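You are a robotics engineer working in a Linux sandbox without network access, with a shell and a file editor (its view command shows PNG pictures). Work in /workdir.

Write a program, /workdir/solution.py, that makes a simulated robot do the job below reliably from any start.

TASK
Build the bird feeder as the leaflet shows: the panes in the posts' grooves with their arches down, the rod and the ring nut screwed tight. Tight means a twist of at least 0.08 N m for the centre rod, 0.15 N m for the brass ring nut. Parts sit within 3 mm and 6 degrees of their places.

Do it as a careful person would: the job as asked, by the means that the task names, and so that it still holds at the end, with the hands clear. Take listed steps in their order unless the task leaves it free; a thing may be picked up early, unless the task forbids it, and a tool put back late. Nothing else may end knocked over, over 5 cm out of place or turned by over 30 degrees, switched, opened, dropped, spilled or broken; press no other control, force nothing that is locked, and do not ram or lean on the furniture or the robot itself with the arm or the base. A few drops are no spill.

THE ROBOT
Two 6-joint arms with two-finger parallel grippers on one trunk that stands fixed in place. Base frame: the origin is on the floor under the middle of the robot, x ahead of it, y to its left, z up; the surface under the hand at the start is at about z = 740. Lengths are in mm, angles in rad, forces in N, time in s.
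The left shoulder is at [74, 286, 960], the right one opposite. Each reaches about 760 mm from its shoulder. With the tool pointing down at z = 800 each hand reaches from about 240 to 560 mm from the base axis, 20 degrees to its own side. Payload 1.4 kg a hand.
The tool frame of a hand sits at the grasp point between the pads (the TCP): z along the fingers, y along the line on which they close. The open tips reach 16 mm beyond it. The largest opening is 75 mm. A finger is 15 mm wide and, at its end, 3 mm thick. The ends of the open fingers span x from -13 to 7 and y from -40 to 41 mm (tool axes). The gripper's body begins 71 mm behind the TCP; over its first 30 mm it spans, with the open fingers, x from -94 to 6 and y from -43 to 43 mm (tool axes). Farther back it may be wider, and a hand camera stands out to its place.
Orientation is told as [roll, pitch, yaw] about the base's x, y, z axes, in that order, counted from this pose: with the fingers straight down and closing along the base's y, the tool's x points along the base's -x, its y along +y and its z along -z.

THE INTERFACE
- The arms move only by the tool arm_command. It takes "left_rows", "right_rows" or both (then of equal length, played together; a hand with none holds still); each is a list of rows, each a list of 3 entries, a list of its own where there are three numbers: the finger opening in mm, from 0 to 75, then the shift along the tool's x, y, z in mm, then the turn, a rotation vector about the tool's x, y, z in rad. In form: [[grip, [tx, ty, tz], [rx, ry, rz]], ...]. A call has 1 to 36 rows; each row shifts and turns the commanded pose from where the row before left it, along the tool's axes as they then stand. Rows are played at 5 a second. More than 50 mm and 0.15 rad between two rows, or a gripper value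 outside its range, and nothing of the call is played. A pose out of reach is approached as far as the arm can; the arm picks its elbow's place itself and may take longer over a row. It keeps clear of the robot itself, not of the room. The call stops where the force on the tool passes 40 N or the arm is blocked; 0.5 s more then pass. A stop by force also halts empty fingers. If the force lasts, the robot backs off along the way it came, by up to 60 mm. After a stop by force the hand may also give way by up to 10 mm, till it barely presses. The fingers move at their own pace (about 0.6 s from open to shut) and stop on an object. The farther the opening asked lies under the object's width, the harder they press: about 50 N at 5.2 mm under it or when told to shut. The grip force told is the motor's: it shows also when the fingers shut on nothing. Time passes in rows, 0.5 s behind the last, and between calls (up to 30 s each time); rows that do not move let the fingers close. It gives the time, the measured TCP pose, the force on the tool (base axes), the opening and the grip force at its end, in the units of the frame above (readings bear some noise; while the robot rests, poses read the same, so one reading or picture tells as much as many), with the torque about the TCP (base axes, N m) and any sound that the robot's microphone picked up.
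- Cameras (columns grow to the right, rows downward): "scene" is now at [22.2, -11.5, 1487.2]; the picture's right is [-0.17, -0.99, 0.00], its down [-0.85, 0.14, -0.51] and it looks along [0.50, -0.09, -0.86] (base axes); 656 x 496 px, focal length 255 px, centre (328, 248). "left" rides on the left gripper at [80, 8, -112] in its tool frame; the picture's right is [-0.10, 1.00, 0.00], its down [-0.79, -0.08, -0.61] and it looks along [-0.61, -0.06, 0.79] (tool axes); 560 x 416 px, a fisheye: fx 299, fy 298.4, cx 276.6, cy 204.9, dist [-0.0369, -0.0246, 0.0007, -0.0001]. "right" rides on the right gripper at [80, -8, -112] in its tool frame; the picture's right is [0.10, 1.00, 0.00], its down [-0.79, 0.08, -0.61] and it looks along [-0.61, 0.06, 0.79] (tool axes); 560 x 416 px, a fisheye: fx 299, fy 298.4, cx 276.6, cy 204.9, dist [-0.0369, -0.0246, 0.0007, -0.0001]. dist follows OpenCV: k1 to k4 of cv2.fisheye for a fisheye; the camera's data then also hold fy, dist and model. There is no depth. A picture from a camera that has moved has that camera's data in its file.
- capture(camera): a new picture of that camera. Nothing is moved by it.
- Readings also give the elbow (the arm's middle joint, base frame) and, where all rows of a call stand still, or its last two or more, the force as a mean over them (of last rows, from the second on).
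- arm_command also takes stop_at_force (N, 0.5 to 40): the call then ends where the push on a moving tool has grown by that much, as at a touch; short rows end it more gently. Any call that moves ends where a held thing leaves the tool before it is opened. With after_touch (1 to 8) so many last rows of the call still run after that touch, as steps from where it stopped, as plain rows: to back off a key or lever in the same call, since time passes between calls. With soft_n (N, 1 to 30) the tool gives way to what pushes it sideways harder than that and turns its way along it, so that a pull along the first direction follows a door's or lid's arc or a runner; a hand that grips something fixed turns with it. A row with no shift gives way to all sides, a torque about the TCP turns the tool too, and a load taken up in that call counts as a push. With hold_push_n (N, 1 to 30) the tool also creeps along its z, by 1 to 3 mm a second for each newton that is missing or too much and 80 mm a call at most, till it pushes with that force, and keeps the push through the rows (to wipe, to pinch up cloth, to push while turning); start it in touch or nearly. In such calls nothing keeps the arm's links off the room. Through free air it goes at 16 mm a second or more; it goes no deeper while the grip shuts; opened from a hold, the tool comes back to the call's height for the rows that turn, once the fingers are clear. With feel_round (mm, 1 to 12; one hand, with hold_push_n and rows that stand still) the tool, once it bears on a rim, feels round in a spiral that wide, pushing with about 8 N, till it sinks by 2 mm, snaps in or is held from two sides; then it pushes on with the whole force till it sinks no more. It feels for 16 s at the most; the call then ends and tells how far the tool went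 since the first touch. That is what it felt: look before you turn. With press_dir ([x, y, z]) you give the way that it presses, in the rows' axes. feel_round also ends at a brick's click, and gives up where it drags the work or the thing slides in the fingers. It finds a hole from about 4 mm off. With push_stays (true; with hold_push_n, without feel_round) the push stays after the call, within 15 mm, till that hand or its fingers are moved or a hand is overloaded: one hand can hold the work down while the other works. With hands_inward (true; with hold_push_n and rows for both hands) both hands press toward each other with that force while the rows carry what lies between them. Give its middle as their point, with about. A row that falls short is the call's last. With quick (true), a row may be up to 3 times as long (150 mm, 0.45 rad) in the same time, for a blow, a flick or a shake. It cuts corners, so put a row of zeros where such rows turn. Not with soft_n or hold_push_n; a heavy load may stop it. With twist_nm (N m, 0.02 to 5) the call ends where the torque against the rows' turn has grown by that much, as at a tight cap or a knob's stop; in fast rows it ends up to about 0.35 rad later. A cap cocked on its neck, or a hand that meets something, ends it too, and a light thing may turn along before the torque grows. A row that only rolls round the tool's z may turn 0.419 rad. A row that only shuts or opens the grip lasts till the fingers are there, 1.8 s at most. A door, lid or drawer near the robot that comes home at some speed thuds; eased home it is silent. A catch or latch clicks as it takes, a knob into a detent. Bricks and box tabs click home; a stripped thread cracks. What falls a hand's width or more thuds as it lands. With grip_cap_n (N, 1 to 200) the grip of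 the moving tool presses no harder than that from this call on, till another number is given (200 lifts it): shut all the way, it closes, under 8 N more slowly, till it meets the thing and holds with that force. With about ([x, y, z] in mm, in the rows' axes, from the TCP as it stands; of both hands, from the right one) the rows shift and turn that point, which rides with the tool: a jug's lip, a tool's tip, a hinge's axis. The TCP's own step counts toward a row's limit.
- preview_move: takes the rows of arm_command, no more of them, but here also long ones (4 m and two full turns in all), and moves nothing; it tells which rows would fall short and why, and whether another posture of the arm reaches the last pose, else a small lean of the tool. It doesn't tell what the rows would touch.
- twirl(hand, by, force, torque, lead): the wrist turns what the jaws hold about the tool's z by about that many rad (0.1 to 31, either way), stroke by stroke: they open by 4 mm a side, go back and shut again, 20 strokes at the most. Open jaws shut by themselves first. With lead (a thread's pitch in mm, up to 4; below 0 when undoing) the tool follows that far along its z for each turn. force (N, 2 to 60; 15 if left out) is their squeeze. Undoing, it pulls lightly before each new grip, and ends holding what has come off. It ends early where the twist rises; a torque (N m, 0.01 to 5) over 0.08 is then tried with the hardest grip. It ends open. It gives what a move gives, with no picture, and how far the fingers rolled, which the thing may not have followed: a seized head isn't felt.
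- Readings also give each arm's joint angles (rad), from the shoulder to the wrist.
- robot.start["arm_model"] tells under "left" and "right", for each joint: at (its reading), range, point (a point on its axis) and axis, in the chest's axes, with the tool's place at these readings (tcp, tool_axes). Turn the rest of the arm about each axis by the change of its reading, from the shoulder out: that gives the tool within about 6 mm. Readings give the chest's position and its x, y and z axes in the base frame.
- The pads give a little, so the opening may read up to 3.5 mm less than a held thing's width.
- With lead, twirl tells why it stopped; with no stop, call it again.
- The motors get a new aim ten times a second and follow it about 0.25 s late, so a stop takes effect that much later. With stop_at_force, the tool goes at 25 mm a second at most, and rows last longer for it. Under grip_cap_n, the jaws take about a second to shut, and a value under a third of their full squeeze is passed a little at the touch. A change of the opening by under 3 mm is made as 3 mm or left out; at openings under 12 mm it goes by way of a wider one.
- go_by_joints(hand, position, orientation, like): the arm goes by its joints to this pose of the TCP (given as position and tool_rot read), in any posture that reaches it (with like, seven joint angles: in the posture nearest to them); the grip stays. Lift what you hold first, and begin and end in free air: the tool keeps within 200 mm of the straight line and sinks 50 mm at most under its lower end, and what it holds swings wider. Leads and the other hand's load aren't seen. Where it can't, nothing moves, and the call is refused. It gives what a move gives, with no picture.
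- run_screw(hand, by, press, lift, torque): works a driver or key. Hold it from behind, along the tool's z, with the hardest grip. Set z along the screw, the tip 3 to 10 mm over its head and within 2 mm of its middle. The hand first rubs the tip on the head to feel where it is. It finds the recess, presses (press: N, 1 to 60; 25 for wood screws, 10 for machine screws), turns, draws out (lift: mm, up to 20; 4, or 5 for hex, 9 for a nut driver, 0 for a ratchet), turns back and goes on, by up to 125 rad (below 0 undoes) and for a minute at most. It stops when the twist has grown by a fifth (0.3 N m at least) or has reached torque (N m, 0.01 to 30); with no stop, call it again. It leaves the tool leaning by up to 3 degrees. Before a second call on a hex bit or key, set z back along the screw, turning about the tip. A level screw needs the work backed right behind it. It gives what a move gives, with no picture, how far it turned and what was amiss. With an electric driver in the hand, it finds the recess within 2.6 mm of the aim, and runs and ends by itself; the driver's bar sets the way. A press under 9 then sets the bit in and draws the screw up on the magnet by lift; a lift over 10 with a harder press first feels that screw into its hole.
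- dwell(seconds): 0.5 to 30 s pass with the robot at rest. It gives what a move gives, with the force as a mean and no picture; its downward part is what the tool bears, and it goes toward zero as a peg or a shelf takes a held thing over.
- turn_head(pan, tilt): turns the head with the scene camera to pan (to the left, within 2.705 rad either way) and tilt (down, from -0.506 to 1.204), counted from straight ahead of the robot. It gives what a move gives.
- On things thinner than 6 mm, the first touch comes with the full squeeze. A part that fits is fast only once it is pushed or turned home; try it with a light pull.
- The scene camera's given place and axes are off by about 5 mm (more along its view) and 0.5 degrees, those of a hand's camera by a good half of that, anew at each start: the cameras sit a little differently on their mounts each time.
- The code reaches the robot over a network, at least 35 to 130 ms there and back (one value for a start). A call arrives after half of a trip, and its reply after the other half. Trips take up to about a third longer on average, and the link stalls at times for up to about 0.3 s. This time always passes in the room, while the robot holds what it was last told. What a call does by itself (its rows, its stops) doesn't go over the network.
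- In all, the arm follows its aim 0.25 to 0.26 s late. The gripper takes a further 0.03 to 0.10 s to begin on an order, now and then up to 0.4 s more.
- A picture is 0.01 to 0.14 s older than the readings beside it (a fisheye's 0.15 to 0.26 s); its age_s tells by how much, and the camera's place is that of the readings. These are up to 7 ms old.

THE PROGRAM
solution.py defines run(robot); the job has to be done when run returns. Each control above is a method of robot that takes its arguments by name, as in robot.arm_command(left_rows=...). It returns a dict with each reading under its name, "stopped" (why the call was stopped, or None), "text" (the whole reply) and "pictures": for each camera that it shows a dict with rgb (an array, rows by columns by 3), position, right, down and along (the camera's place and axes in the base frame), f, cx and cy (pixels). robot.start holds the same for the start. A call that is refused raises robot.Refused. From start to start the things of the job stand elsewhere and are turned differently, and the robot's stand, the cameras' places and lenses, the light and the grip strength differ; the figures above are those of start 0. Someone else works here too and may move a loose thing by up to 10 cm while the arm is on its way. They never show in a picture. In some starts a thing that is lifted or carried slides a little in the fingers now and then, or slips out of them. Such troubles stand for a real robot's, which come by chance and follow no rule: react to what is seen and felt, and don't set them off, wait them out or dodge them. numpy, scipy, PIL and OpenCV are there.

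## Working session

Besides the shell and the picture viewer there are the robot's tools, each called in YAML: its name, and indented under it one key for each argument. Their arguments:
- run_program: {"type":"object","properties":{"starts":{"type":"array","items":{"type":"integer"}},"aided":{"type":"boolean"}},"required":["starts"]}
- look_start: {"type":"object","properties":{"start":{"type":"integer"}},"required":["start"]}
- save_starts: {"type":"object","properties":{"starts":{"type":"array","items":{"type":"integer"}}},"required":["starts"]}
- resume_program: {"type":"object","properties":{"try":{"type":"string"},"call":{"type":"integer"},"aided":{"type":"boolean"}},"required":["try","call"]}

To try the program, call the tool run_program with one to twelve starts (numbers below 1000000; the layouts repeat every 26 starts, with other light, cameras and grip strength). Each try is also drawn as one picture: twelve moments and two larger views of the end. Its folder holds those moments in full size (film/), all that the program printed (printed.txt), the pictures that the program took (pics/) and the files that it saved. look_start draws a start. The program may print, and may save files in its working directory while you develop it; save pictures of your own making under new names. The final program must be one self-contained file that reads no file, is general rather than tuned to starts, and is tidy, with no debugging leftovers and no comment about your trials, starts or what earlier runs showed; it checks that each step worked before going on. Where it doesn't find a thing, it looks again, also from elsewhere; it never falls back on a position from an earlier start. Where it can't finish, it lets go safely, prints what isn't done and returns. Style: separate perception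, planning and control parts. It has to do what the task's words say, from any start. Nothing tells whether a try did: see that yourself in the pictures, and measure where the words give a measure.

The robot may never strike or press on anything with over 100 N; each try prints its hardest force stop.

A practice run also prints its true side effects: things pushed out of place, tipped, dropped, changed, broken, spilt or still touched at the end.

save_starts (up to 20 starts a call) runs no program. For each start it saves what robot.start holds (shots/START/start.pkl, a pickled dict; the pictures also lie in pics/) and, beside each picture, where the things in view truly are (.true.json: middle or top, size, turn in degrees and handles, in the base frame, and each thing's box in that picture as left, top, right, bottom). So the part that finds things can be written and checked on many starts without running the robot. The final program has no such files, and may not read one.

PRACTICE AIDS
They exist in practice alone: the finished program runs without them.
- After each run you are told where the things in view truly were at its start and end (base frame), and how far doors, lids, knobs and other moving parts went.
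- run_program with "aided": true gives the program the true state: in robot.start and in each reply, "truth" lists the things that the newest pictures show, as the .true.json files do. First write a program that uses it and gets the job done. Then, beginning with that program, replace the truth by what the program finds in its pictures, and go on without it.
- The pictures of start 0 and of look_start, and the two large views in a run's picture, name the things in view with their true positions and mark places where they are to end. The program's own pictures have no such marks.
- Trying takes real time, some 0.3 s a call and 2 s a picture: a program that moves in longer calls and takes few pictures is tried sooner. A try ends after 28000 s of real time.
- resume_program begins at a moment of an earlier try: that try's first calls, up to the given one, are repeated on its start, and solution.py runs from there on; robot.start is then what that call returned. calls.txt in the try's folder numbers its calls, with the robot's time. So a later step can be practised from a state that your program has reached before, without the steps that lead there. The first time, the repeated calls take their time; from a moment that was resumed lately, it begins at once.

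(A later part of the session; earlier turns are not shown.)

View /workdir/tmp/o.png

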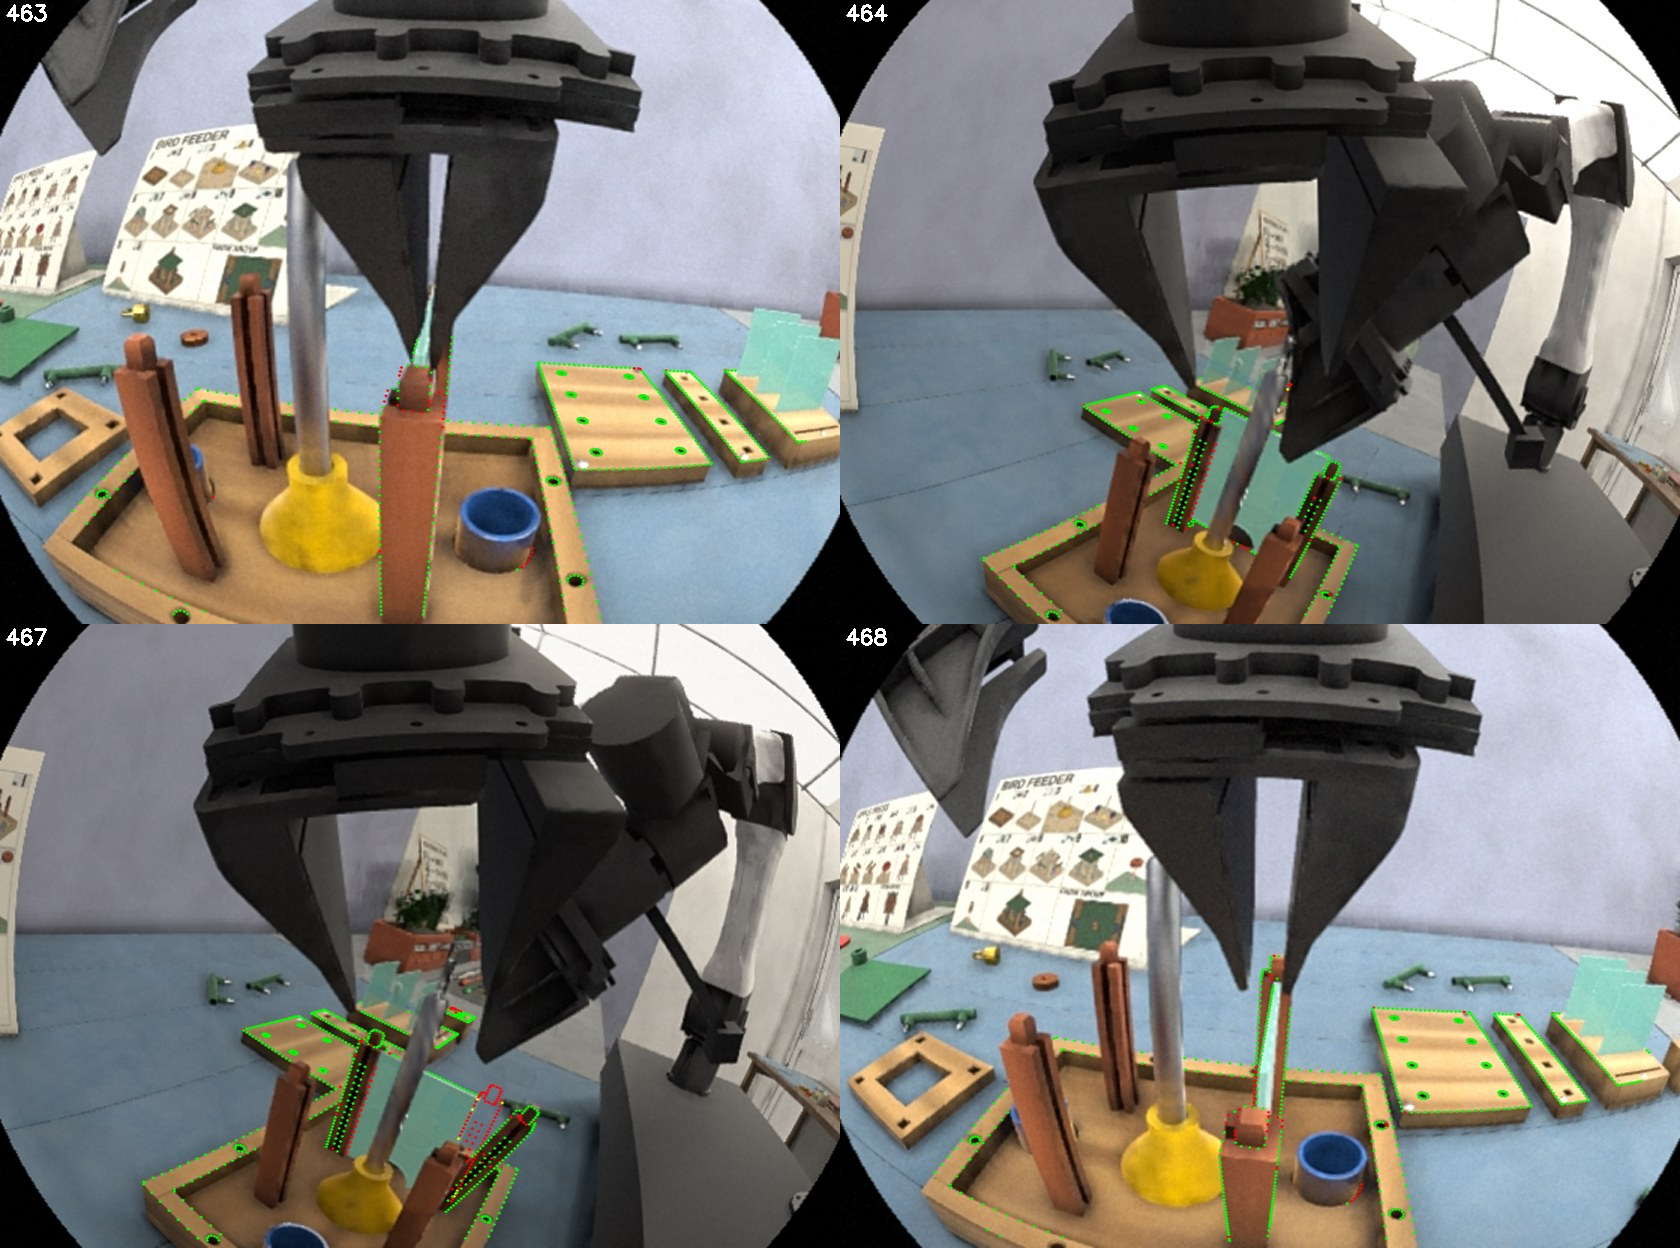

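```bash
cd /workdir; cat src/c_robot.py src/c_things.py
```

```text
def finger_shape(side):
    """A finger, with its pad in the plane y = 0."""
    s = Shape("dark")
    sections = [(16, -4.5, 2.5), (-14.5, -29, 6.7), (-51.6, -58, 22.2), (-62, -90, 22.5)]
    for grain, pair in zip((4, 8, 12), zip(sections, sections[1:])):
        s.grain = grain
        s.solid([(x, side * y, z) for z, back, thick in pair for x in (back, 7) for y in (0, thick)])
    outer = [(7, side * 1.6, 14), (7, side * 6.7, -14.5), (7, side * 22.2, -51.6)]
    inner = [(-4.5, 0, 16), (-26.4, side * 0.4, -10), (-40, side * 0.7, -30)]
    for a, b in zip(outer, outer[1:]):
        s.line(a, b, X, side * Y + 0.2 * Z, SKIN, 3)
    for a, b in zip(inner, inner[1:]):
        s.line(a, b, -side * Y, Z - X, SKIN, 3)
    return s.done()


def gripper_shape():
    s = Shape("dark", 11)
    s.box((-94, -43, -98), (7, 43, -62))
    s.grain = 18
    s.cone(shift(-44, 0, 0), -200, 30, -98, 30, None)
    return s.done()


def camera_shape(side):
    """A hand camera's case and bracket, in the tool's frame."""
    s = Shape("dark", 10)
    case = pose((82, side * 8, -114.5), rot(Y * -0.66))
    s.solid(carry(case, list(itertools.product((-12, 12), (-12, 12), (-22, 0)))))
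    s.solid([(x, y + dy, z + dz) for x, y, z in ((-16, 0, -124), (85, side * 8, -124))
             for dy in (-6, 6) for dz in (-6, 6)])
    return s.done()


def limb_shape(*rods):
    """A link of an arm, made of round rods, each given by its two ends and its radius."""
    s = Shape("dark", 26)
    for a, b, radius in rods:
        s.cone(pose(a, rotation_onto(Z, vec(*b) - a)), 0, radius, norm(vec(*b) - a), radius, None)
    return s.done()


def plate_shape():
    """The plate that the arms stand on, with their feet."""
    s = Shape("dark")
    s.box((-200, -440, 787), (172, 440, 860))
    for side in (-1, 1):
        s.cone(shift(60, side * 300, 0), 857, 50, 900, 50, None)
    return s.done()


# Each part's origin is the middle of the face that it sits on when it is built in; z is up.
FLOOR, RIM, RECESS, BASE_STUD = 25.0, 39.0, 10.0, 10.0
POST_LENGTH, TENON, POST_AT = 100.0, 10.0, 45.0
ROD_LENGTH, ROD_STUD = 161.0, 25.0
FRAME_HEIGHT, ROOF_HEIGHT, ROOF_PLUG, WASHER_HEIGHT, PIN = 12.0, 53.5, 8.0, 9.5, 11.0
EAVE = FLOOR + POST_LENGTH + FRAME_HEIGHT
RIDGE, SHOULDER, TIP = EAVE + ROOF_HEIGHT, FLOOR + ROD_LENGTH, FLOOR + ROD_LENGTH + ROD_STUD
UPRIGHT, LYING = 0.0, PI / 2
SIDES = (-1, 1)
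CORNERS = tuple(itertools.product(SIDES, SIDES))


def base_shape():
    s = Shape("wood", 14)
    s.box((-120, -90, 0), (120, 90, FLOOR))
    s.cone(pose(), FLOOR, 3, FLOOR + BASE_STUD, 3, None)
    for k in SIDES:
        s.box((-120, k * 76, FLOOR), (120, k * 90, RIM))
        s.box((k * 106, -90, FLOOR), (k * 120, 90, RIM))
        s.bore(shift(k * 82, 0, FLOOR), 18.8, 1.0)
    for k, m in CORNERS:
        s.bore(shift(k * 113, m * 35, RIM), 3.5, 1.0)
        s.bore(shift(k * 35, m * 83, RIM), 3.5, 1.0)
        s.mortise(k * POST_AT, m * POST_AT, FLOOR, 4.7, 1.0)
    s.square(0, 0, RIM, 120, 90, pitch=7.7)
    s.square(0, 0, RIM, 106, 76, True, pitch=7.7)
    return s.done()


def holder_shape(long, wide, high, holes=(), bore=0.0, chamfer=0.0):
    """A wooden holder that is screwed to the table."""
    s = Shape("wood")
    s.box((-long, -wide, 0), (long, wide, high))
    s.square(0, 0, high, long, wide, pitch=5.1)
    for x, y in holes:
        s.bore(shift(x, y, high), bore, chamfer)
    return s.done()


def rod_shape(radius=6.85, length=ROD_LENGTH):
    s = Shape("steel", 5)
    s.cone(pose(), 0, radius, length, radius, ANY, (False, True))
    s.cone(pose(), length, 2.8, length + ROD_STUD, 2.8, ANY, (False, True))
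    return s.done()


def cone_shape():
    s = Shape("yellow")
    s.cone(pose(), 0, 31.3, 24, 13, ends=(True, False))
    s.cone(pose(), 24, 13, 37.7, 13, ends=(False, True))
    s.bore(shift(0, 0, 37.7), 7.6)
    return s.done()


def cup_shape(radius=17.4, high=33.6, inner=15.3):
    s = Shape("blue")
    s.cone(pose(), 0, radius, high, radius)
    s.bore(shift(0, 0, high), inner)
    return s.done()


def post_shape(half=7.85):
    """A post; its grooves face along +x and +y."""
    s = Shape("red", 5)
    s.box((-half, -half, 0), (half, half, POST_LENGTH), SKIN, 3.1)
    s.box((-3.9, -3.9, 0.7 - TENON), (3.9, 3.9, 0), SKIN, 2.3)
    s.box((-3.9, -3.9, POST_LENGTH), (3.9, 3.9, POST_LENGTH + TENON - 0.7), SKIN, 2.3)
    for (d, e), k in itertools.product(((X, Y), (Y, X)), SIDES):
        foot = half * d + 2.2 * k * e
        s.line(foot + 2 * Z, foot + (POST_LENGTH - 14) * Z, d, -k * e, LIT, 5.3)
    return s.done()


def pane_shape():
    s = Shape("glass", 6)
    s.box((-40, -1.5, 0), (40, 1.5, 98), SKIN, 3.1)
    return s.done()


def frame_shape():
    s = Shape("wood")
    for k in SIDES:
        s.box((-58, k * 30, 0), (58, k * 58, FRAME_HEIGHT))
        s.box((k * 30, -58, 0), (k * 58, 58, FRAME_HEIGHT))
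    s.square(0, 0, FRAME_HEIGHT, 58, 58, pitch=5.1)
    s.square(0, 0, FRAME_HEIGHT, 30, 30, True, 5.1)
    for k, m in CORNERS:
        s.mortise(k * POST_AT, m * POST_AT, FRAME_HEIGHT, 4.7, 0.9)
    return s.done()


def perch_shape(half=49.0, radius=6.0, high=20.0, leg=5.15):
    s = Shape("green", 5)
    s.cone(pose(Z * high, rot(Y * PI / 2)), -half, radius, half, radius)
    for k in SIDES:
        s.cone(shift(k * 35, 0, 0), 0, leg, high - radius, leg, ends=(True, False))
        s.cone(shift(k * 35, 0, 0), -PIN, 3, 0, 3, None)
    return s.done()


def roof_shape():
    s = Shape("green", 12)
    rings = [[(k * r, m * r, z) for k, m in ((1, 1), (-1, 1), (-1, -1), (1, -1))]
             for r, z in ((80, 0), (80, 3.5), (12, 38.7))]
    s.solid(np.vstack(rings))
    s.box((-29, -29, -ROOF_PLUG), (29, 29, 0))
    slopes = [rot(Z * i * PI / 2) @ vec(35.2, 0, 68) for i in range(5)]
    for i in range(4):
        s.line(rings[0][i - 1], rings[0][i], -Z, slopes[i] * (1, 1, 0), SKIN, 5.1)
        s.line(rings[1][i - 1], rings[1][i], slopes[i], slopes[i] * (1, 1, 0), SKIN, 5.1)
        s.line(rings[1][i], rings[2][i], slopes[i], slopes[i + 1], SKIN, 5.1)
    s.grain = 5
    s.cone(pose(), 38.7, 13.75, ROOF_HEIGHT, 13.75, ANY, (False, True))
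    s.bore(shift(0, 0, ROOF_HEIGHT), 7.8)
    return s.done()


def washer_shape(radius=16.8, high=WASHER_HEIGHT):
    s = Shape("copper", 5)
    s.cone(pose(), 0, radius, high, radius)
    s.bore(shift(0, 0, high), 3.5)
    return s.done()


def nut_shape(radius=12.4, high=17.6, middle=31.0, ring=11.0, wire=2.2):
    """The ring nut; its ring lies in the plane y = 0."""
    s = Shape("brass", 5)
    s.cone(pose(), 0, radius, high, radius)
    s.bore(turn(X * PI), 3.2)
    centres = [vec(ring * math.sin(a), 0, middle + ring * math.cos(a)) for a in np.arange(13) * PI / 6]
    for a, b in zip(centres, centres[1:]):
        s.cone(pose(a, rotation_onto(Z, b - a)), 0, wire, norm(b - a), wire, ends=(False, False))
    return s.done()


def joined_shape(shape, poses):
    """The solids of several like things as one shape."""
    s = Shape(shape.colour)
    for t, (_, corners, _) in itertools.product(poses, shape.solids):
        s.solid(carry(t, corners))
    return s.done()


def zone_shape(low, high):
    s = Shape("dark")
    s.box(low, high)
    return s.done()


def spins(count):
    return np.array([turn(Z * a) for a in np.linspace(0, 2 * PI, count, endpoint=False)])


def from_above(height):
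    return pose(Z * height, TOOL_DOWN) @ shift(2, 0, 0)


class Kind:
    """What is known of a sort of thing beforehand: its shape, how it may lie, and how it may be gripped.

    folds tells in how many steps round its z it looks the same (0: in any). A rest is a pose in which it stays on the
    table, and the turn after which that looks the same; the first is the usual one.
    """

    def __init__(self, name, shape, folds, squeeze=200.0, rests=(UPRIGHT,)):
        self.name, self.shape, self.folds, self.squeeze = name, shape, folds, squeeze
        self.spins = self.seat_spins = spins(folds or 24)
        self.rests = [(self.resting(turn(X * tip)), 2 * PI if tip else folds and 2 * PI / folds) for tip in rests]
        self.grasps, self.widths, self.costs = np.zeros((0, 4, 4)), np.zeros(0), np.zeros(0)
        self.thread = None

    def fits(self, catches, play, span=0.0, mate=None, entry=0.0, fall=0.0):
        """How it goes in: straight down from the height entry, onto things of the kind mate, till the height fall.

        It may catch at the heights in catches, unless its points at span from its axis are within play (x, y).
        """
        self.catches, self.play, self.span, self.mate = catches, vec(*play), span, mate
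        self.entry, self.fall = max(entry, *catches), fall

    def screws(self, lead_in, grasp, width, twist):
        """Its thread takes hold once it has gone on by lead_in; it is turned with that grasp to that twist."""
        self.thread, self.seat_spins = (grasp, width, twist), spins(24)
        self.fall = self.entry - lead_in

    def resting(self, t):
        return shift(0, 0, -carry(t, self.shape.corners)[:, 2].min()) @ t

    def pinch(self, point, closing, way, width, depth, tilts, cost=0.0):
        """Adds grasps: the pads close on a point that lies so deep beyond the TCP; the way in is tilted round them."""
        for tilt in tilts:
            along = rot(np.multiply(closing, tilt)) @ way
            tool = pose(point, np.c_[cross(closing, along), closing, along]) @ shift(2, 0, -depth)
            self.grasps = np.concatenate([self.grasps, [tool]])
            self.widths, self.costs = np.r_[self.widths, width], np.r_[self.costs, cost + 0.3 * min(abs(tilt), 1)]


def fan(most, pitch=0.2):
    return np.arange(-most, most + 1e-6, pitch)


BASE = Kind("base", base_shape(), 2)
for along, sign in itertools.product((-55, 0, 55), SIDES):
    BASE.pinch((along, 83, 34), sign * Y, -Z, 14, 10, fan(0.9, 0.3), abs(along) / 150)
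    BASE.pinch((113, 0.6 * along, 34), sign * X, -Z, 14, 10, fan(0.9, 0.3), 0.2 + abs(along) / 150)

ROD = Kind("rod", rod_shape(), 0, rests=[LYING])
ROD.fits([BASE_STUD], (0.6, 0.6))
ROD.screws(5.0, from_above(148), 14, 0.08)
for height, extra in ((146, 0), (115, 0.1), (80, 0.2), (40, 0.6)):
    ROD.pinch((0, 0, height), X, -Z, 14, 2 if height > 100 else 12, fan(1.6), extra)
ROD.costs += 1.5 * np.arccos(-ROD.grasps[:, 2, 2])

CONE = Kind("cone", cone_shape(), 0, rests=[UPRIGHT, 2.03])
CONE.fits([ROD_LENGTH], (1.0, 1.0), mate=ROD, entry=ROD_LENGTH + ROD_STUD, fall=15.0)
CONE.pinch((0, 0, 31), X, -Z, 26, 10, fan(1.5, 0.15))

CUP = Kind("cup", cup_shape(), 0, squeeze=20.0, rests=[UPRIGHT, LYING])
CUP.fits([RECESS], (0.8, 0.8))
CUP.pinch((0, 0, 25), X, -Z, 36, 8, fan(1.6))

POST = Kind("post", post_shape(), 1, rests=[LYING])
POST.fits([TENON], (0.8, 0.8), 6)
for closing, (height, extra) in itertools.product((X, Y, -X, -Y), ((84, 0), (50, 0.3))):
    POST.pinch((0, 0, height), closing, -Z, 16, 2 if height > 60 else 9, fan(1.6), extra)

PANE = Kind("pane", pane_shape(), 2, rests=[LYING])
PANE.fits([POST_LENGTH], (0.9, 0.5), 39, POST, POST_LENGTH + TENON, 14.0)
for across in (-24, -12, 0, 12, 24):
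    PANE.pinch((across, 0, 90), Y, -Z, 3, 9, fan(1.05, 0.15), abs(across) / 100)
for across, height in itertools.product((-28, 28), (25, 55)):
    PANE.pinch((across, 0, height), Y, -np.sign(across) * X, 3, 6, fan(0.6, 0.3), 0.4)

FRAME = Kind("frame", frame_shape(), 4)
FRAME.fits([TENON], (0.9, 0.9), 45, POST, TIP - FLOOR - POST_LENGTH)
for along, sign in itertools.product((-15, 0, 15), SIDES):
    FRAME.pinch((44, along, 7.5), sign * X, -Z, 28, 12, fan(0.9, 0.15), abs(along) / 150)

PERCH = Kind("perch", perch_shape(), 2, rests=[LYING - 0.04])
PERCH.fits([PIN], (0.6, 0.7), 35)
for along, angle in itertools.product((-17, 0, 17), np.radians((-90, -45, -30, -18, 0, 18, 30, 45, 90))):
    closing, way = rot(X * angle) @ Y, rot(X * angle) @ -Z
    PERCH.pinch((along, 0, 20), closing, way, 12, 13 if abs(angle) > 1 else 10, fan(0.8), abs(along) / 100)

ROOF = Kind("roof", roof_shape(), 4)
ROOF.fits([SHOULDER + ROOF_PLUG - EAVE, ROOF_PLUG], (1.0, 1.0), 30, ROD, TIP + ROOF_PLUG - EAVE)
for angle in np.radians((0, 22.5, 45, 67.5)):
    ROOF.pinch((0, 0, 47), rot(Z * angle) @ X, -Z, 28, 11, fan(0.8))

WASHER = Kind("washer", washer_shape(), 0)
WASHER.fits([TIP - RIDGE], (0.5, 0.5), mate=ROD)
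WASHER.pinch((0, 0, 6.5), X, -Z, 34, 12.5, fan(0.8, 0.1))

NUT = Kind("nut", nut_shape(), 2, rests=[LYING, UPRIGHT])
NUT.fits([TIP - RIDGE - WASHER_HEIGHT], (0.5, 0.5), mate=ROD)
NUT.screws(5.0, from_above(20), 25, 0.15)
NUT.pinch((0, 0, 9), X, -Z, 25, 10, fan(2.4))
NUT.pinch((0, 0, 9), Y, -Z, 25, 10, fan(2.4))
NUT.pinch((0, 0, 33), Y, -Z, 4.4, 4, fan(1.6))

PERCH_BLOCK = Kind("perch block", holder_shape(85, 55, 17, itertools.product(43 * (np.arange(4) - 1.5), (-35, 35)),
                                               3.9, 0.6), 2)
POST_RACK = Kind("post rack", holder_shape(85.5, 17, 16), 2)
PANE_RACK = Kind("pane rack", holder_shape(75, 48, 28), 2)
ROD_BLOCK = Kind("rod block", holder_shape(22, 22, 43, [(0, 0)], 8.6), 4)

# What each holder holds, how deep, and where.
STOCK = {POST_RACK: (POST, TENON, [flat(46 * i - 69, 0, 16, PI / 2) for i in range(4)]),
         PANE_RACK: (PANE, 24.0, [flat(40 * i - 60, 0, 4, PI / 2) for i in range(4)]),
         ROD_BLOCK: (ROD, 39.0, [shift(0, 0, 4)])}
PERCH_SLOTS = [flat(43 * (i - 1.5), 0, 17, PI / 2) for i in range(4)]

# The parts' places on the base, in the leaflet's order.
QUARTERS = [turn(Z * i * PI / 2) for i in range(4)]
SEATS = {ROD: [shift(0, 0, FLOOR)],
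         CONE: [shift(0, 0, FLOOR)],
         CUP: [shift(k * 82, 0, FLOOR - RECESS) for k in SIDES],
         POST: [quarter @ shift(-POST_AT, -POST_AT, FLOOR) for quarter in QUARTERS],
         PANE: [quarter @ shift(0, POST_AT, FLOOR) for quarter in QUARTERS],
         FRAME: [shift(0, 0, FLOOR + POST_LENGTH)],
         PERCH: [quarter @ shift(0, 113 if i % 2 else 83, RIM) for i, quarter in enumerate(QUARTERS)],
         ROOF: [shift(0, 0, EAVE)],
         WASHER: [shift(0, 0, RIDGE)],
         NUT: [shift(0, 0, RIDGE + WASHER_HEIGHT)]}
```

```bash
cd /workdir; cat src/j_grasp.py src/m_drive.py
```

```text
# ======================================================================================================================
# Planning: grasps
# ======================================================================================================================

BACK_OFF, TAKE_GAP, LEAVE_GAP, LIFT = 35.0, 12.0, 8.0, 12.0


class Hold:
    """A way to hold a thing: the arm, the tool's pose in the thing's frame, and the width between the pads."""

    def __init__(self, arm, grasp, width):
        self.arm, self.grasp, self.width = arm, grasp, width


def strain(room):
    """The cost of a posture that keeps so far from the limits."""
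    return np.where(room > 0.03, 0.06 / np.maximum(room, 0.03), np.inf)


def tightness(clearance):
    return np.where(clearance > 0, 1 / (1 + np.maximum(clearance, 0) / 2), np.inf)


def still_room(world, without=()):
    """The obstacles that stay when the arms are out of the way."""
    nodes = [thing for thing in world.things if thing not in without and not world.holder(thing)]
    return Room(nodes + world.zones + [world.plate])


def grasp_costs(arm, room, kind, t, grasps, gaps, rise, past_it=True):
    """The cost of each grasp for taking or leaving a thing at pose t, from where it is lifted by rise.

    The hand has to come in along its z with the given gap, clear of all else and, with past_it, of the thing.
    """
    tools, gaps = (t @ grasps).reshape(-1, 4, 4), np.broadcast_to(gaps, grasps.shape[:-2]).ravel()
    stages = [tools, tools @ shift(0, 0, -BACK_OFF), moved_by(tools, rise * Z)]
    stages += [moved_by(tools, height * Z) for height in np.arange(35, rise - 10, 35)]
    postures, margins = arm.inverse(stages, 1)
    costs = strain(margins.min(0))
    with_thing = Room(room.nodes + [Node(t, None, kind.shape)]) if past_it else room
    for i, stage in enumerate(postures):
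        rows = np.flatnonzero(np.isfinite(costs))
        if len(rows):
            cost = tightness((with_thing if i < 2 else room).clearance(arm, stage[rows], gaps[rows]))
            costs[rows] += cost if i == 0 else 0.3 * cost
    return costs.reshape(grasps.shape[:-2])


def all_grasps(kind):
    """A kind's grasps in each of its spins."""
    return kind.spins[:, None] @ kind.grasps


def take_costs(world, arm, thing, without=()):
    kind = thing.kind
    return grasp_costs(arm, still_room(world, (thing, *without)), kind, thing.world(), all_grasps(kind),
                       kind.widths + TAKE_GAP, thing.depth + LIFT) + kind.costs


def seat_costs(world, arm, thing, seat, grasps, widths):
    """The cost of each of some grasps for putting a thing into a seat, in each of the spins that it may have there."""
    kind = thing.kind
    t = world.base.world() @ seat @ shift(0, 0, kind.fall)
    costs = grasp_costs(arm, still_room(world, [thing]), kind, t, kind.seat_spins[:, None] @ grasps,
                        widths + LEAVE_GAP, kind.entry - kind.fall + LIFT, False)
    if kind.thread:
        onward = np.maximum.accumulate([np.roll(costs, i, 0) for i in range(9)])
        costs = onward[2] + 0.25 * np.isinf(onward).sum(0)
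    return costs


def cheapest(costs):
    return np.unravel_index(np.argmin(costs), np.shape(costs))


def plan_seating(world, arm, seats):
    """The cheapest of some seats for what an arm holds: (cost, seat, the thing's pose in it)."""
    thing = arm.held
    costs = [seat_costs(world, arm, thing, seat, inv(thing.t)[None], arm.gap)[:, 0] for seat in seats]
    i, spin = cheapest(costs)
    return costs[i][spin], seats[i], seats[i] @ thing.kind.seat_spins[spin]


def seating_options(world, arm, thing, seats):
    """The cost of each of a kind's grasps for putting a thing in the best of some seats."""
    kind = thing.kind
    return np.min([seat_costs(world, arm, thing, seat, kind.grasps, kind.widths) for seat in seats], (0, 1))


def plan_stroke(world, arm, thing, tool, gap, most=3.5):
    """The postures that turn a tool clockwise round an upright thing, as far as it goes."""
    angles = np.arange(0, most, 0.08)
    postures, margins = arm.inverse([spun(tool, thing.world()[:3, 3], -angle) for angle in angles])
    clear = room_for(world, arm, [thing]).clearance(arm, postures, gap)
    bad = (margins < 0.02) | (clear < min(1, clear[0] - 1)) | np.r_[False, np.abs(np.diff(postures, axis=0)).max(1) > 0.3]
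    return postures[:max(bad.argmax(), 1)] if bad.any() else postures


def plan_screwing(world, thing):
    """The hold on a thing that stands on its thread from which the longest strokes can be made."""
    (grasp, width, _), choices = thing.kind.thread, []
    for arm, spin in itertools.product(world.arms, spins(24)):
        postures = plan_stroke(world, arm, thing, thing.world() @ spin @ grasp, width + TAKE_GAP)
        choices.append((-len(postures) + 3 * strain(arm.room(postures)).max(), Hold(arm, spin @ grasp, width)))
    if min(choices, key=first)[0] > -8:
        raise Trouble("no way to turn the " + thing.name)
    return min(choices, key=first)[1]


def arm_nodes(arm, q, gap):
    """An arm's parts as they would stand in some posture."""
    frames = arm.frames(q[None])
    parts = hand_parts(arm, frames[6], gap) + [(arm.joints[i].shape, frames[i]) for i in (1, 2, 3)]
    return [Node(poses[0], None, shape) for shape, poses in parts]


def hands_apart(hold, taker, grasps, widths):
    """How far a second hand keeps from one that holds a thing, while the one comes in and the other leaves."""
    tools = np.array([hold.grasp, hold.grasp @ shift(0, 0, -BACK_OFF / 2)])
    parts = hand_parts(hold.arm, tools, [hold.width, hold.width + LEAVE_GAP])
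    giver = Room([Node(t, None, shape) for shape, poses in parts for t in poses])
    return np.min([giver.gaps(shape, poses) for back in (0, BACK_OFF / 2)
                   for shape, poses in hand_parts(taker, grasps @ shift(0, 0, -back), widths + TAKE_GAP)], 0)


def plan_hand_over(world, thing, hold, wishes, rng):
    """Where and how the other hand takes a thing over; wishes are the costs of the kind's grasps for it.

    Gives (cost, the giver's posture, the taker's hold), or None.
    """
    kind, giver, taker = thing.kind, hold.arm, world.other(hold.arm)
    spin, index = np.nonzero(np.broadcast_to(np.isfinite(wishes), all_grasps(kind).shape[:2]))
    if not len(index):
        return None
    grasps, widths = all_grasps(kind)[spin, index], kind.widths[index]
    costs = wishes[index] + kind.costs[index] + tightness(hands_apart(hold, taker, grasps, widths) - 2)
    costs += 1 + grasps[:, :3, 2] @ hold.grasp[:3, 2]
    best = np.argsort(costs)[:min(40, np.isfinite(costs).sum())]
    if not len(best):
        return None
    grasps, widths, costs = grasps[best], widths[best], costs[best]

    count = 500
    tools = np.tile(pose(), (count, 1, 1))
    tools[:, :3, 3] = rng.uniform((280, -220, 850), (580, 220, 1080), (count, 3))
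    angles = rng.uniform((-2.0, 0.0, -2.0), (0.3, 1.7, 2.0), (count, 3)) * (giver.side, -1, 1)
    tools[:, :3, :3] = Rotation.from_euler("ZYZ", angles).as_matrix() @ TOOL_DOWN
    giving, margins = giver.inverse([tools, tools @ shift(0, 0, -BACK_OFF)], 1)
    away = np.linalg.norm(tools[:, :2, 3] - world.base.world()[:2, 3], axis=1)
    own = strain(margins.min(0)) + np.clip((190 - away) / 100, 0, 1) + (tools[:, 2, 3] - 850) / 400
    room = still_room(world, [thing])
    rows = np.flatnonzero(np.isfinite(own))
    rows = rows[room.clearance(giver, giving[0, rows], hold.width, (kind.shape, inv(hold.grasp))) > 20]
    taken = (tools[rows] @ inv(hold.grasp))[:, None] @ grasps
    taking, margins = taker.inverse([taken, taken @ shift(0, 0, -BACK_OFF)], 1)
    total = own[rows, None] + costs + strain(margins.min(0))
    for i, j in zip(*np.unravel_index(np.argsort(total, None)[:min(60, np.isfinite(total).sum())], total.shape)):
        limbs = Room(arm_nodes(giver, giving[0, rows[i]], hold.width)[4:] + room.nodes)
        if limbs.clearance(taker, taking[:, i, j], widths[j] + TAKE_GAP).min() > 20:
            return total[i, j], giving[0, rows[i]], Hold(taker, grasps[j], widths[j])
    return None


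def plan_take(world, thing, seats, rng):
    """How to take a thing: so that it can go straight to a seat, else by a hand-over, else anyhow. None if not at all."""
    kind = thing.kind
    takes = np.array([take_costs(world, arm, thing) for arm in world.arms])

    def hold(choice):
        return Hold(world.arms[choice[0]], all_grasps(kind)[choice[1:]], kind.widths[choice[2]])

    if not np.isfinite(takes).any():
        return None
    if seats:
        wishes = np.array([seating_options(world, arm, thing, seats) for arm in world.arms])
        direct = takes + wishes[:, None]
        if direct.min() < 4.5:
            return hold(cheapest(direct))
        choices = [(direct.min(), cheapest(direct))]
        varied = takes + rng.uniform(0, 0.5, takes.shape) + np.where(np.isfinite(wishes[::-1].min(1)), 0, 9)[:, None, None]
        for choice in zip(*np.unravel_index(np.argsort(varied, None)[:min(6, np.isfinite(takes).sum())], takes.shape)):
            over = plan_hand_over(world, thing, hold(choice), wishes[1 - choice[0]], rng)
            if over:
                choices.append((takes[choice] + over[0], choice))
        if np.isfinite(min(choices, key=first)[0]):
            return hold(min(choices, key=first)[1])
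    return hold(cheapest(takes))


def plan_pairing(world, things, seats):
    """The seat for the first of some like things, chosen so that all of them can be put in with the least trouble."""
    kind = things[0].kind
    takes = np.array([[take_costs(world, arm, thing, things[:i]).min(0) for arm in world.arms]
                      for i, thing in enumerate(things)])
    puts = np.array([[seating_options(world, arm, things[0], [seat]) for arm in world.arms] for seat in seats])
    direct = (takes[:, None] + puts).min((2, 3))
    handed = 4 + (takes.min(2)[:, None] + (puts + kind.costs).min(2)[:, ::-1]).min(2)
    costs = np.minimum(np.minimum(direct, handed), 15)
    order = min(itertools.permutations(range(len(seats)), len(things)), key=lambda way: costs[range(len(way)), way].sum())
    return seats[order[0]]


def plan_spot(world, arm, keep_off, rng, near=None):
    """A free place on the table, in easy reach, where an arm can put down what it holds; keep_off is a Room."""
    thing, count = arm.held, 1500
    spots = rng.uniform((215, world.sides[0] + 60, -PI), (560, world.sides[1] - 60, PI), (count, 3))
    rests = [rest @ spin for rest, _ in thing.kind.rests for spin in thing.kind.spins]
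    rest = min(rests, key=lambda t: (t @ inv(thing.t))[2, 2].round(1))
    poses = np.array([flat(x, y, TABLE, yaw) for x, y, yaw in spots]) @ rest
    postures, margins = arm.inverse(poses @ inv(thing.t), 1)
    near = thing.middle() if near is None else near
    costs = strain(margins) + np.linalg.norm(poses[:, :2, 3] - near[:2], axis=1) / 300
    costs += np.maximum(np.linalg.norm(poses[:, :2, 3] - arm.foot[:2], axis=1) - 380, 0) / 100
    room = still_room(world, [thing])

    def check(chosen):
        free = np.minimum(room.gaps(thing.shape, poses[chosen]), keep_off.gaps(thing.shape, poses[chosen])) > 22
        for i in np.flatnonzero(free):
            free[i] = grasp_costs(arm, room, thing.kind, poses[chosen[i]], inv(thing.t)[None], arm.gap + 16, 40)[0] < 3
            if free[i]:
                break
        return free

    best = first_clear(np.argsort(costs)[:np.isfinite(costs).sum()], check)
    if best is None:
        raise Trouble("no free place for the " + thing.name)
    return poses[best]


# ======================================================================================================================
# Control: playing paths as rows
# ======================================================================================================================

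class Driver:
    """Moves the arms along paths of postures and keeps track of what they were last told."""

    DRAG = vec(3, 5, 2.4, 2.2, 1.5, 1) / 1000

    def __init__(self, robot, world):
        self.robot, self.world = robot, world
        self.aims = {arm: arm.q.copy() for arm in world.arms}
        self.grips = {arm: 75.0 for arm in world.arms}
        self.reply = robot.start

    def _rows(self, arm, postures):
        rows, before = [], self.aims[arm]
        for q in postures:
            for count in itertools.count(1):
                stops = np.linspace(before, q, count + 1)
                tools = arm.forward(stops, nominal=True)
                ways = np.array([offset(a, b) for a, b in zip(tools, tools[1:])])
                if (np.linalg.norm(ways.reshape(-1, 2, 3), axis=2) < (49.5, 0.149)).all():
                    break
            rows += [(stop, [self.grips[arm], way[:3].tolist(), way[3:].tolist()]) for stop, way in zip(stops[1:], ways)]
            before = q
        return rows

    def play(self, arm, postures, **options):
        """Plays postures, one to a row; raises Trouble if the arm was stopped or could not follow."""
        rows = self._rows(arm, postures)
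        for begin in range(0, len(rows), 36):
            stops, part = zip(*rows[begin:begin + 36])
            self.reply = self.robot.arm_command(**{arm.name + "_rows": list(part)}, **options)
            self.world.read(self.reply)
            self.aims[arm] = stops[-1]
            short = re.search("out of reach|would meet[^.\n]*", self.reply["text"])
            if self.reply["stopped"] or short:
                self.aims[arm] = arm.q.copy()
                raise Trouble("the %s arm stopped: %s" % (arm.name, self.reply["stopped"] or short.group()))

    def _finish(self, arm, postures):
        """Plays a path through free air and comes to rest; what the arm then lags beyond its friction is an offset."""
        self.play(arm, np.vstack([postures, postures[-1], postures[-1]]))
        self.aims[arm] = arm.q + np.clip(self.aims[arm] - arm.q, -1.3 * self.DRAG, 1.3 * self.DRAG)

    def go(self, arm, goal, without=()):
        """Goes to a posture by a clear route."""
        room = room_for(self.world, arm, without)
        gap = arm.gap if arm.held else max(arm.gap, self.grips[arm])
        legs = plan_route(room, arm, self.aims[arm], goal, gap, load_of(arm))
        rows = [paced(arm, postures, np.clip(10 + 2.2 * clear, 12, 46)) for postures, clear in legs]
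        self._finish(arm, np.vstack(rows))

    def _led(self, arm, postures):
        """Postures to ask for so that the joints, which lag by their friction, go through the given ones."""
        steps = np.diff(np.vstack([arm.q, postures]), axis=0)
        lead, led = np.clip(self.aims[arm] - arm.q, -self.DRAG, self.DRAG), []
        for q, change in zip(postures, steps):
            lead = np.clip(lead + 6 * change, -self.DRAG, self.DRAG)
            led.append(q + lead)
        return np.array(led)

    def follow(self, arm, postures, top, push=None, **options):
        """Goes along a dense path of postures, pushing with some force on what is in the way."""
        rows = self._led(arm, paced(arm, postures, top))
        if push is not None:
            rows += [arm.jacobian(q).T @ np.r_[push / 1000, 0, 0, 0] / arm.STIFFNESS for q in rows]
        self.play(arm, np.vstack([rows, rows[-1]]), **options)

    def glide(self, arm, goal, top=20.0, push=None):
        """Takes the tool straight to a pose."""
        self.follow(arm, straight(arm, arm.tool.world(), goal), top, push)

    def sink(self, arm, tools, wind_up=0.0):
        """Goes through tool poses, one to a row, with each joint led the way it turns as the tool sinks.

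        wind_up, one for each row, first sets the joints back, so that all come to the end from that side.
        """
        postures, margins = arm.inverse(tools)
        if margins.min() < -0.01:
            raise Trouble("out of the %s arm's reach" % arm.name)
        sense = np.where(np.linalg.solve(arm.jacobian(postures[-1]), np.r_[-Z, 0, 0, 0]) < -1e-4, -1, 1)
        rows = postures + sense * (self.DRAG - np.reshape(wind_up, (-1, 1)) * (self.DRAG + 0.008))
        self.play(arm, np.vstack([rows, rows[-1]]))

    def grip(self, arm, opening, force=200.0):
        self.grips[arm] = float(np.clip(opening, 0, 75))
        self.play(arm, [self.aims[arm]], grip_cap_n=force)

    def turn_head(self, pan, tilt):
        self.world.read(self.robot.turn_head(pan=pan, tilt=tilt))

    def look(self, name):
        return self.world.view(name, self.robot.capture(camera=name)["pictures"][name])
```

```bash
cd /workdir; cat src/f_world.py src/e_arm.py
```

```text
class Thing(Node):
    """A part or a holder. It has to be lifted by depth to come free; seat is its place once it is built in."""

    def __init__(self, kind, t, parent=None, depth=0.0):
        super().__init__(t, parent, kind.shape, kind.name)
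        self.kind, self.depth, self.seat = kind, depth, None

    def middle(self):
        return carry(self.world(), self.shape.middle)


class World:
    """The robot and the things as far as they are known, and how pictures improve on that."""

    SLACK = vec(0.15, 0.15, 0.15, 0.001, 0.001, 0.001)
    PLAY = vec(0.6, 0.6, 0.6, 0.0025, 0.0025, 0.0025)
    SLIP = vec(6, 0.5, 6, 0.08, 0.2, 0.08)

    def __init__(self, start):
        self.estimate, self.things, self.zones, self.sides = Estimate(), [], [], None
        self.left, self.right = self.arms = [Arm(name, start) for name in ("left", "right")]
        self.plate = Node(pose(), None, plate_shape(), "plate")
        self.head = Node(camera_pose(start["pictures"]["scene"]))
        self.head_camera = Node(pose(), self.head)
        self.estimate.doubt(self.head_camera, (5, 5, 8, 0.009, 0.009, 0.009))
        for arm in self.arms:
            for i, (link, axis) in enumerate(zip(arm.links, arm.axes)):
                turns = (0.003 if i else 0.013) + 0.03 * np.abs(axis)
                self.estimate.doubt(link, np.r_[(0.5, 0.5, 0.5) if i else (6, 4, 2), turns])
            self.estimate.doubt(arm.tool, self.PLAY)
            self.estimate.doubt(arm.camera, (2.2, 2.2, 2.2, 0.004, 0.004, 0.004))
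            view = self.view(arm.name, start["pictures"][arm.name])
            for finger in arm.fingers:
                self.measure(view, finger)

    def read(self, reply):
        for arm in self.arms:
            before = arm.q
            arm.read(reply)
            moved = np.abs(arm.q - before).max()
            if moved > 0.003:
                self.estimate.fade(arm.tool, arm.nominal[6], 0.85 * math.exp(-moved / 0.4), self.PLAY)

    def view(self, name, picture):
        if name == "scene":
            self.head.t = camera_pose(picture)
            return View(picture, self.head_camera)
        return View(picture, (self.left if name == "left" else self.right).camera)

    def other(self, arm):
        return self.left if arm is self.right else self.right

    def holder(self, thing):
        return next((arm for arm in self.arms if arm.held is thing), None)

    def of_kind(self, *kinds):
        return [thing for thing in self.things if thing.kind in kinds]

    @property
    def base(self):
        return self.of_kind(BASE)[0]

    def lay(self, thing, t, spread, twist):
        """Takes a thing to lie at pose t, give or take a level shift and a turn round the upright."""
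        thing.t, thing.parent, thing.depth = t, None, 0.0
        level = pose(thing.shape.middle, t[:3, :3].T)
        self.estimate.doubt(thing, (spread, spread, 0.1, 0.001, 0.001, twist), True, level)
        if t[2, 2] < 0.9:
            self.estimate.doubt(thing, (0.3, 0.3, 0.3, 0.03, 0.01, 0.03), axes=pose(thing.shape.middle))

    def stand(self, thing, holder, t, depth, lean=0.02):
        """Takes a thing to stand in a holder, with some play."""
        thing.t, thing.parent, thing.depth = t, holder, depth
        self.estimate.doubt(thing, (0.7, 0.7, 0.4, lean, lean, 0.03), True)

    def grasped(self, hold, thing):
        """Takes in that a hand has shut on a thing: the pads have centred it and turned it square to them."""
        self.estimate.rehang(thing, hold.arm.tool)
        slip = offset(hold.grasp, inv(thing.t)) * (1, 0, 1, 0, 1, 0)
        thing.t = inv(hold.grasp @ step(slip))
        self.estimate.doubt(thing, (1.2, 0.6, 1.2, 0.02, 0.04, 0.03), True, inv(thing.t))
        hold.arm.held = thing

    def unsure(self, node, reference=None):
        """How far a node may be from where it is thought to be."""
        return math.sqrt(np.linalg.eigvalsh(self.estimate.spread(node, reference)[:3, :3])[-1])

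    def solids(self):
        return self.things + [self.plate] + self.left.body + self.right.body

    def blinds(self):
        """All that may hide a thing from a camera."""
        return [node for node in self.solids() if node.name != "camera"]

    def try_fit(self, view, thing, extra=0.0):
        """Fits a thing in a view, within what is known of it and an extra covariance: gives a Sighting."""
        others = self.blinds()
        before = self.estimate.spread(thing, view.node) + np.diag(self.SLACK ** 2) + extra
        belief = Belief(thing, before)
        reach, twist = pixel_doubt(view, thing, before)
        if reach > 4:
            turns = np.linspace(-twist, twist, 2 * int(twist / 0.03) + 1) if twist > 0.03 else (0.0,)
            slide_into_place(view, thing, belief, others, min(round(reach), 36), turns)
        trace = fit(view, thing, belief, others, (7, 5, 3, 2) if reach > 8 else (4, 3, 2))
        count, share, change = len(trace.points), trace.share(), offset(belief.mean, thing.t)
        thing.t = belief.mean
        return Sighting(count, share * count / (count + 6), change @ belief.weight @ change,
                        (thing, view.node, before, change, belief.covariance))

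    def measure(self, view, thing, least=0.5, wider=None, axes=None):
        """Improves the estimate by a thing's edges in a view; tells whether the thing was seen.

        With wider, a spread along and round its axes or those of a pose in its frame, it may have moved unnoticed.
        """
        seen = self.try_fit(view, thing)
        if wider is not None and seen.count > 20 and (seen.share < 0.7 or seen.surprise > 20):
            root = (np.eye(6) if axes is None else adjoint(axes)) * wider
            moved = self.try_fit(view, thing, root @ root.T)
            if moved.share > max(least, seen.share + (-0.05 if seen.surprise > 20 else 0.15)) and moved.surprise < 30:
                self.estimate.doubt(thing, wider, axes=axes)
                seen = moved
        if seen.share < least or seen.surprise > 40:
            return False
        self.estimate.learn(*seen.result)
        return True

    def measure_held(self, view, thing):
        return self.measure(view, thing, 0.4, self.SLIP, inv(thing.t))


Sighting = collections.namedtuple("Sighting", "count share surprise result")


def pixel_doubt(view, thing, covariance):
    """How far, in pixels, a thing may show from where it is expected, and how far turned."""
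    t, middle = thing.world(), thing.shape.middle
    sight = carry(inv(t), view.eye()) - middle
    moves = adjoint(pose(-middle))
    covariance = moves @ covariance @ moves.T
    across = np.eye(3) - np.outer(unit(sight), unit(sight))
    slide = math.sqrt(np.linalg.eigvalsh(across @ covariance[:3, :3] @ across)[-1])
    twist = math.sqrt(unit(sight) @ covariance[3:, 3:] @ unit(sight))
    return 3 * slide * view.focal[0] / norm(sight), min(3 * twist, 0.3)


# ======================================================================================================================
# Perception: the arms, and the joint estimate of their errors and of the things' places
# ======================================================================================================================

class Arm:
    """An arm as a chain of nodes. Its readings follow the nominal chain, its true pose the calibrated one."""

    OFFSET, RISE, UPPER, FORE, WRIST, TOOL = 20.0, 41.0, 264.0, vec(-60, 0, 245), 74.0, vec(43.9, 0, 166.4)
    STIFFNESS = vec(80, 80, 80, 11, 10, 10)
    MOST_BEND = 2.7

    def __init__(self, name, start):
        model = start["arm_model"][name]
        self.name, self.side = name, 1 if name == "left" else -1
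        self.real = [i for i, (low, high) in enumerate(model["range"]) if high > low]
        self.low, self.high = np.array(model["range"])[self.real].T
        self.high[2] = self.MOST_BEND
        self.foot = np.add(model["point"][0], start["chest position"])
        self.axes = np.array([-self.side * Z, Y, Y, Y, -self.side * X, Y])
        flange = turn(X * self.side * PI / 2) @ pose(self.TOOL)
        self.nominal = [pose(self.foot), shift(self.OFFSET, 0, self.RISE), pose(Z * self.UPPER), pose(self.FORE),
                        pose(Z * self.WRIST), pose(), flange]
        limbs = {1: limb_shape(((0, 0, 0), (0, 0, self.UPPER + 20), 42)),
                 2: limb_shape(((-55, 0, -10), self.FORE, 36)),
                 3: limb_shape(((0, -36, 0), (0, 36, 0), 32), ((-92, 0, self.WRIST), (-30, 0, self.WRIST), 30),
                               ((-30, 0, 0), (-55, 0, 50), 26))}
        self.links, self.joints, parent = [], [], None
        for i in range(6):
            self.links.append(Node(self.nominal[i], parent))
            parent = Node(pose(), self.links[-1], limbs.get(i), "arm")
            self.joints.append(parent)
        self.tool = Node(flange, parent, gripper_shape(), "gripper")
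        self.fingers = [Node(pose(), self.tool, finger_shape(side), "finger") for side in (1, -1)]
        self.case = Node(pose(), self.tool, camera_shape(self.side), "camera")
        self.body = [self.joints[i] for i in limbs] + [self.tool, self.case] + self.fingers
        self.q, self.gap, self.held = np.zeros(6), 0.0, None
        self.read(start)
        self.camera = Node(inv(self.reading) @ camera_pose(start["pictures"][name]), self.tool)

    def read(self, reply):
        """Takes in the readings; the joint angles come in coarse steps, and the tool's pose refines them."""
        q = np.array(reply[self.name + "_joint angles"])[self.real]
        t, jacobian = self.forward(q, nominal=True), self.jacobian(q)
        told = Rotation.from_euler("xyz", reply[self.name + "_tool_rot"]).as_matrix() @ TOOL_DOWN
        misfit = np.r_[reply[self.name + "_position"] - t[:3, 3], rotvec(told @ t[:3, :3].T)]
        weighted = jacobian.T * vec(1e-4, 1e-4, 1e-4, 1, 1, 1)
        self.q = q + np.linalg.solve(weighted @ jacobian + np.eye(6), weighted @ misfit)
        self.gap = float(reply[self.name + "_finger_gap"])
        self.reading = self.forward(self.q, nominal=True)
        for joint, axis, angle in zip(self.joints, self.axes, self.q):
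            joint.t = turn(axis * angle)
        for finger, side in zip(self.fingers, (1, -1)):
            finger.t = shift(0, side * self.gap / 2, 0)

    def frames(self, q, nominal=False):
        """The six joints' frames and the tool's, for any array of postures."""
        q = np.asarray(q, float)
        links = self.nominal if nominal else [node.t for node in self.links + [self.tool]]
        frames, t = [], np.eye(4)
        for i, axis in enumerate(self.axes):
            k = np.zeros((4, 4))
            k[:3, :3] = cross(axis, np.eye(3)).T
            angle = q[..., i, None, None]
            t = t @ links[i] @ (np.eye(4) + np.sin(angle) * k + (1 - np.cos(angle)) * (k @ k))
            frames.append(t)
        return frames + [t @ links[6]]

    def forward(self, q, nominal=False):
        return self.frames(q, nominal)[6]

    def jacobian(self, q):
        """How the TCP shifts and the tool turns, in the base's axes, for each joint."""
        frames = self.frames(q)
        axes = np.array([t[:3, :3] @ axis for t, axis in zip(frames, self.axes)])
        return np.vstack([cross(axes, frames[6][:3, 3] - np.array(frames)[:6, :3, 3]).T, axes.T])

    def _solve(self, t):
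        """The nominal chain's postures for an array of tool poses; out of reach, the elbow is straight."""
        wrist = t[..., :3, 3] - t[..., :3, :3] @ self.TOOL - self.foot
        yaw = np.arctan2(wrist[..., 1], wrist[..., 0])
        c, s = np.cos(yaw)[..., None], np.sin(yaw)[..., None]
        ahead, aside, up = c * t[..., 0, :3] + s * t[..., 1, :3], c * t[..., 1, :3] - s * t[..., 0, :3], t[..., 2, :3]
        swing = np.arccos(np.clip(-self.side * aside[..., 2], -1, 1))
        pitch = (np.arctan2(ahead[..., 2], up[..., 2]) + PI / 2) % (2 * PI) - PI / 2
        c, s = np.cos(pitch), np.sin(pitch)
        roll = np.arctan2(-(ahead[..., 0] * s + up[..., 0] * c) * np.cos(swing)
                          - self.side * aside[..., 0] * np.sin(swing), ahead[..., 0] * c - up[..., 0] * s)
        u = np.hypot(wrist[..., 0], wrist[..., 1]) - self.OFFSET - self.WRIST * s
        v = wrist[..., 2] - self.RISE - self.WRIST * c
        fore = norm(self.FORE)
        bend = np.arccos(np.clip((u * u + v * v - self.UPPER ** 2 - fore ** 2) / (2 * self.UPPER * fore), -1, 1))
        shoulder = np.arctan2(u, v) - np.arctan2(fore * np.sin(bend), self.UPPER + fore * np.cos(bend))
        elbow = bend + math.atan2(-self.FORE[0], self.FORE[2])
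        return np.stack([-self.side * yaw, shoulder, elbow, pitch - shoulder - elbow, swing, roll], -1)

    def inverse(self, t, rounds=4):
        """The postures that truly bring the tool to an array of poses, and how far each keeps from the limits."""
        t = np.asarray(t, float)
        aim = t
        for _ in range(rounds):
            q = self._solve(aim)
            error = inv_all(self.forward(q)) @ t
            aim = self.forward(q, nominal=True) @ error
        q = self._solve(aim)
        return q, self.room(q)

    def room(self, q):
        """How far postures keep from the joints' limits and from a straight elbow."""
        straight = math.atan2(-self.FORE[0], self.FORE[2]) + 0.15
        return np.minimum(np.minimum(q - self.low, self.high - q).min(-1), (q[..., 2] - straight) / 2)


class Estimate:
    """The covariance of the errors of all uncertain nodes: links, camera mounts and things."""

    def __init__(self):
        self.slots, self.covariance = {}, np.zeros((0, 0))

    def doubt(self, node, spread, afresh=False, axes=None):
        """Adds uncertainty to a node: a spread along and round its own axes, or those of a pose in its frame."""
        if node not in self.slots:
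            self.slots[node] = slice(len(self.covariance), len(self.covariance) + 6)
            self.covariance = np.pad(self.covariance, (0, 6))
        slot = self.slots[node]
        if afresh:
            self.covariance[slot] = self.covariance[:, slot] = 0
        root = (np.eye(6) if axes is None else adjoint(axes)) * spread
        self.covariance[slot, slot] += root @ root.T

    def fade(self, node, mean, keep, spread):
        """Lets a node's error, which is drawn anew from place to place, relax toward its mean."""
        slot = self.slots[node]
        node.t = between(mean, node.t, keep)
        self.covariance[slot] *= keep
        self.covariance[:, slot] *= keep
        self.doubt(node, np.multiply(spread, math.sqrt(1 - keep ** 2)))

    def _columns(self, node, reference):
        """How the errors move a node, in its own axes, as seen from a reference (None for the room)."""
        back, columns = inv(node.world()), np.zeros((6, len(self.covariance)))
        for sign, link in ((1, node), (-1, reference)):
            while link is not None:
                if link in self.slots:
                    columns[:, self.slots[link]] += sign * adjoint(back @ link.world())
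                link = link.parent
        return columns

    def spread(self, node, reference=None):
        columns = self._columns(node, reference)
        return columns @ self.covariance @ columns.T

    def learn(self, node, reference, before, change, after):
        """Takes in that a node's pose, seen from a reference, went from a covariance to another by some change."""
        goal = relative(node, reference) @ step(change)
        columns = self._columns(node, reference)
        gain = self.covariance @ columns.T @ np.linalg.inv(before)
        errors = gain @ change
        goal = goal @ step(columns @ errors - change)
        for _ in range(2):
            for each, slot in self.slots.items():
                each.t = each.t @ step(errors[slot])
            errors = gain @ offset(relative(node, reference), goal)
        self.covariance -= gain @ (before - after) @ gain.T
        self.covariance = (self.covariance + self.covariance.T) / 2

    def tell(self, node, reference, t, spread):
        """Takes in that a node has pose t in a reference's frame, with a spread along and round its own axes."""
        before = self.spread(node, reference) + 1e-9 * np.eye(6)
        gain = before @ np.linalg.inv(before + np.diag(np.square(spread)))
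        self.learn(node, reference, before, gain @ offset(relative(node, reference), t), before - gain @ before)

    def rehang(self, node, parent):
        """Hangs a node on another parent, where it is now."""
        slot, columns = self.slots[node], self._columns(node, parent)
        rows = columns @ self.covariance
        self.covariance[slot], self.covariance[:, slot] = rows, rows.T
        self.covariance[slot, slot] = rows @ columns.T
        node.t, node.parent = relative(node, parent), parent
```

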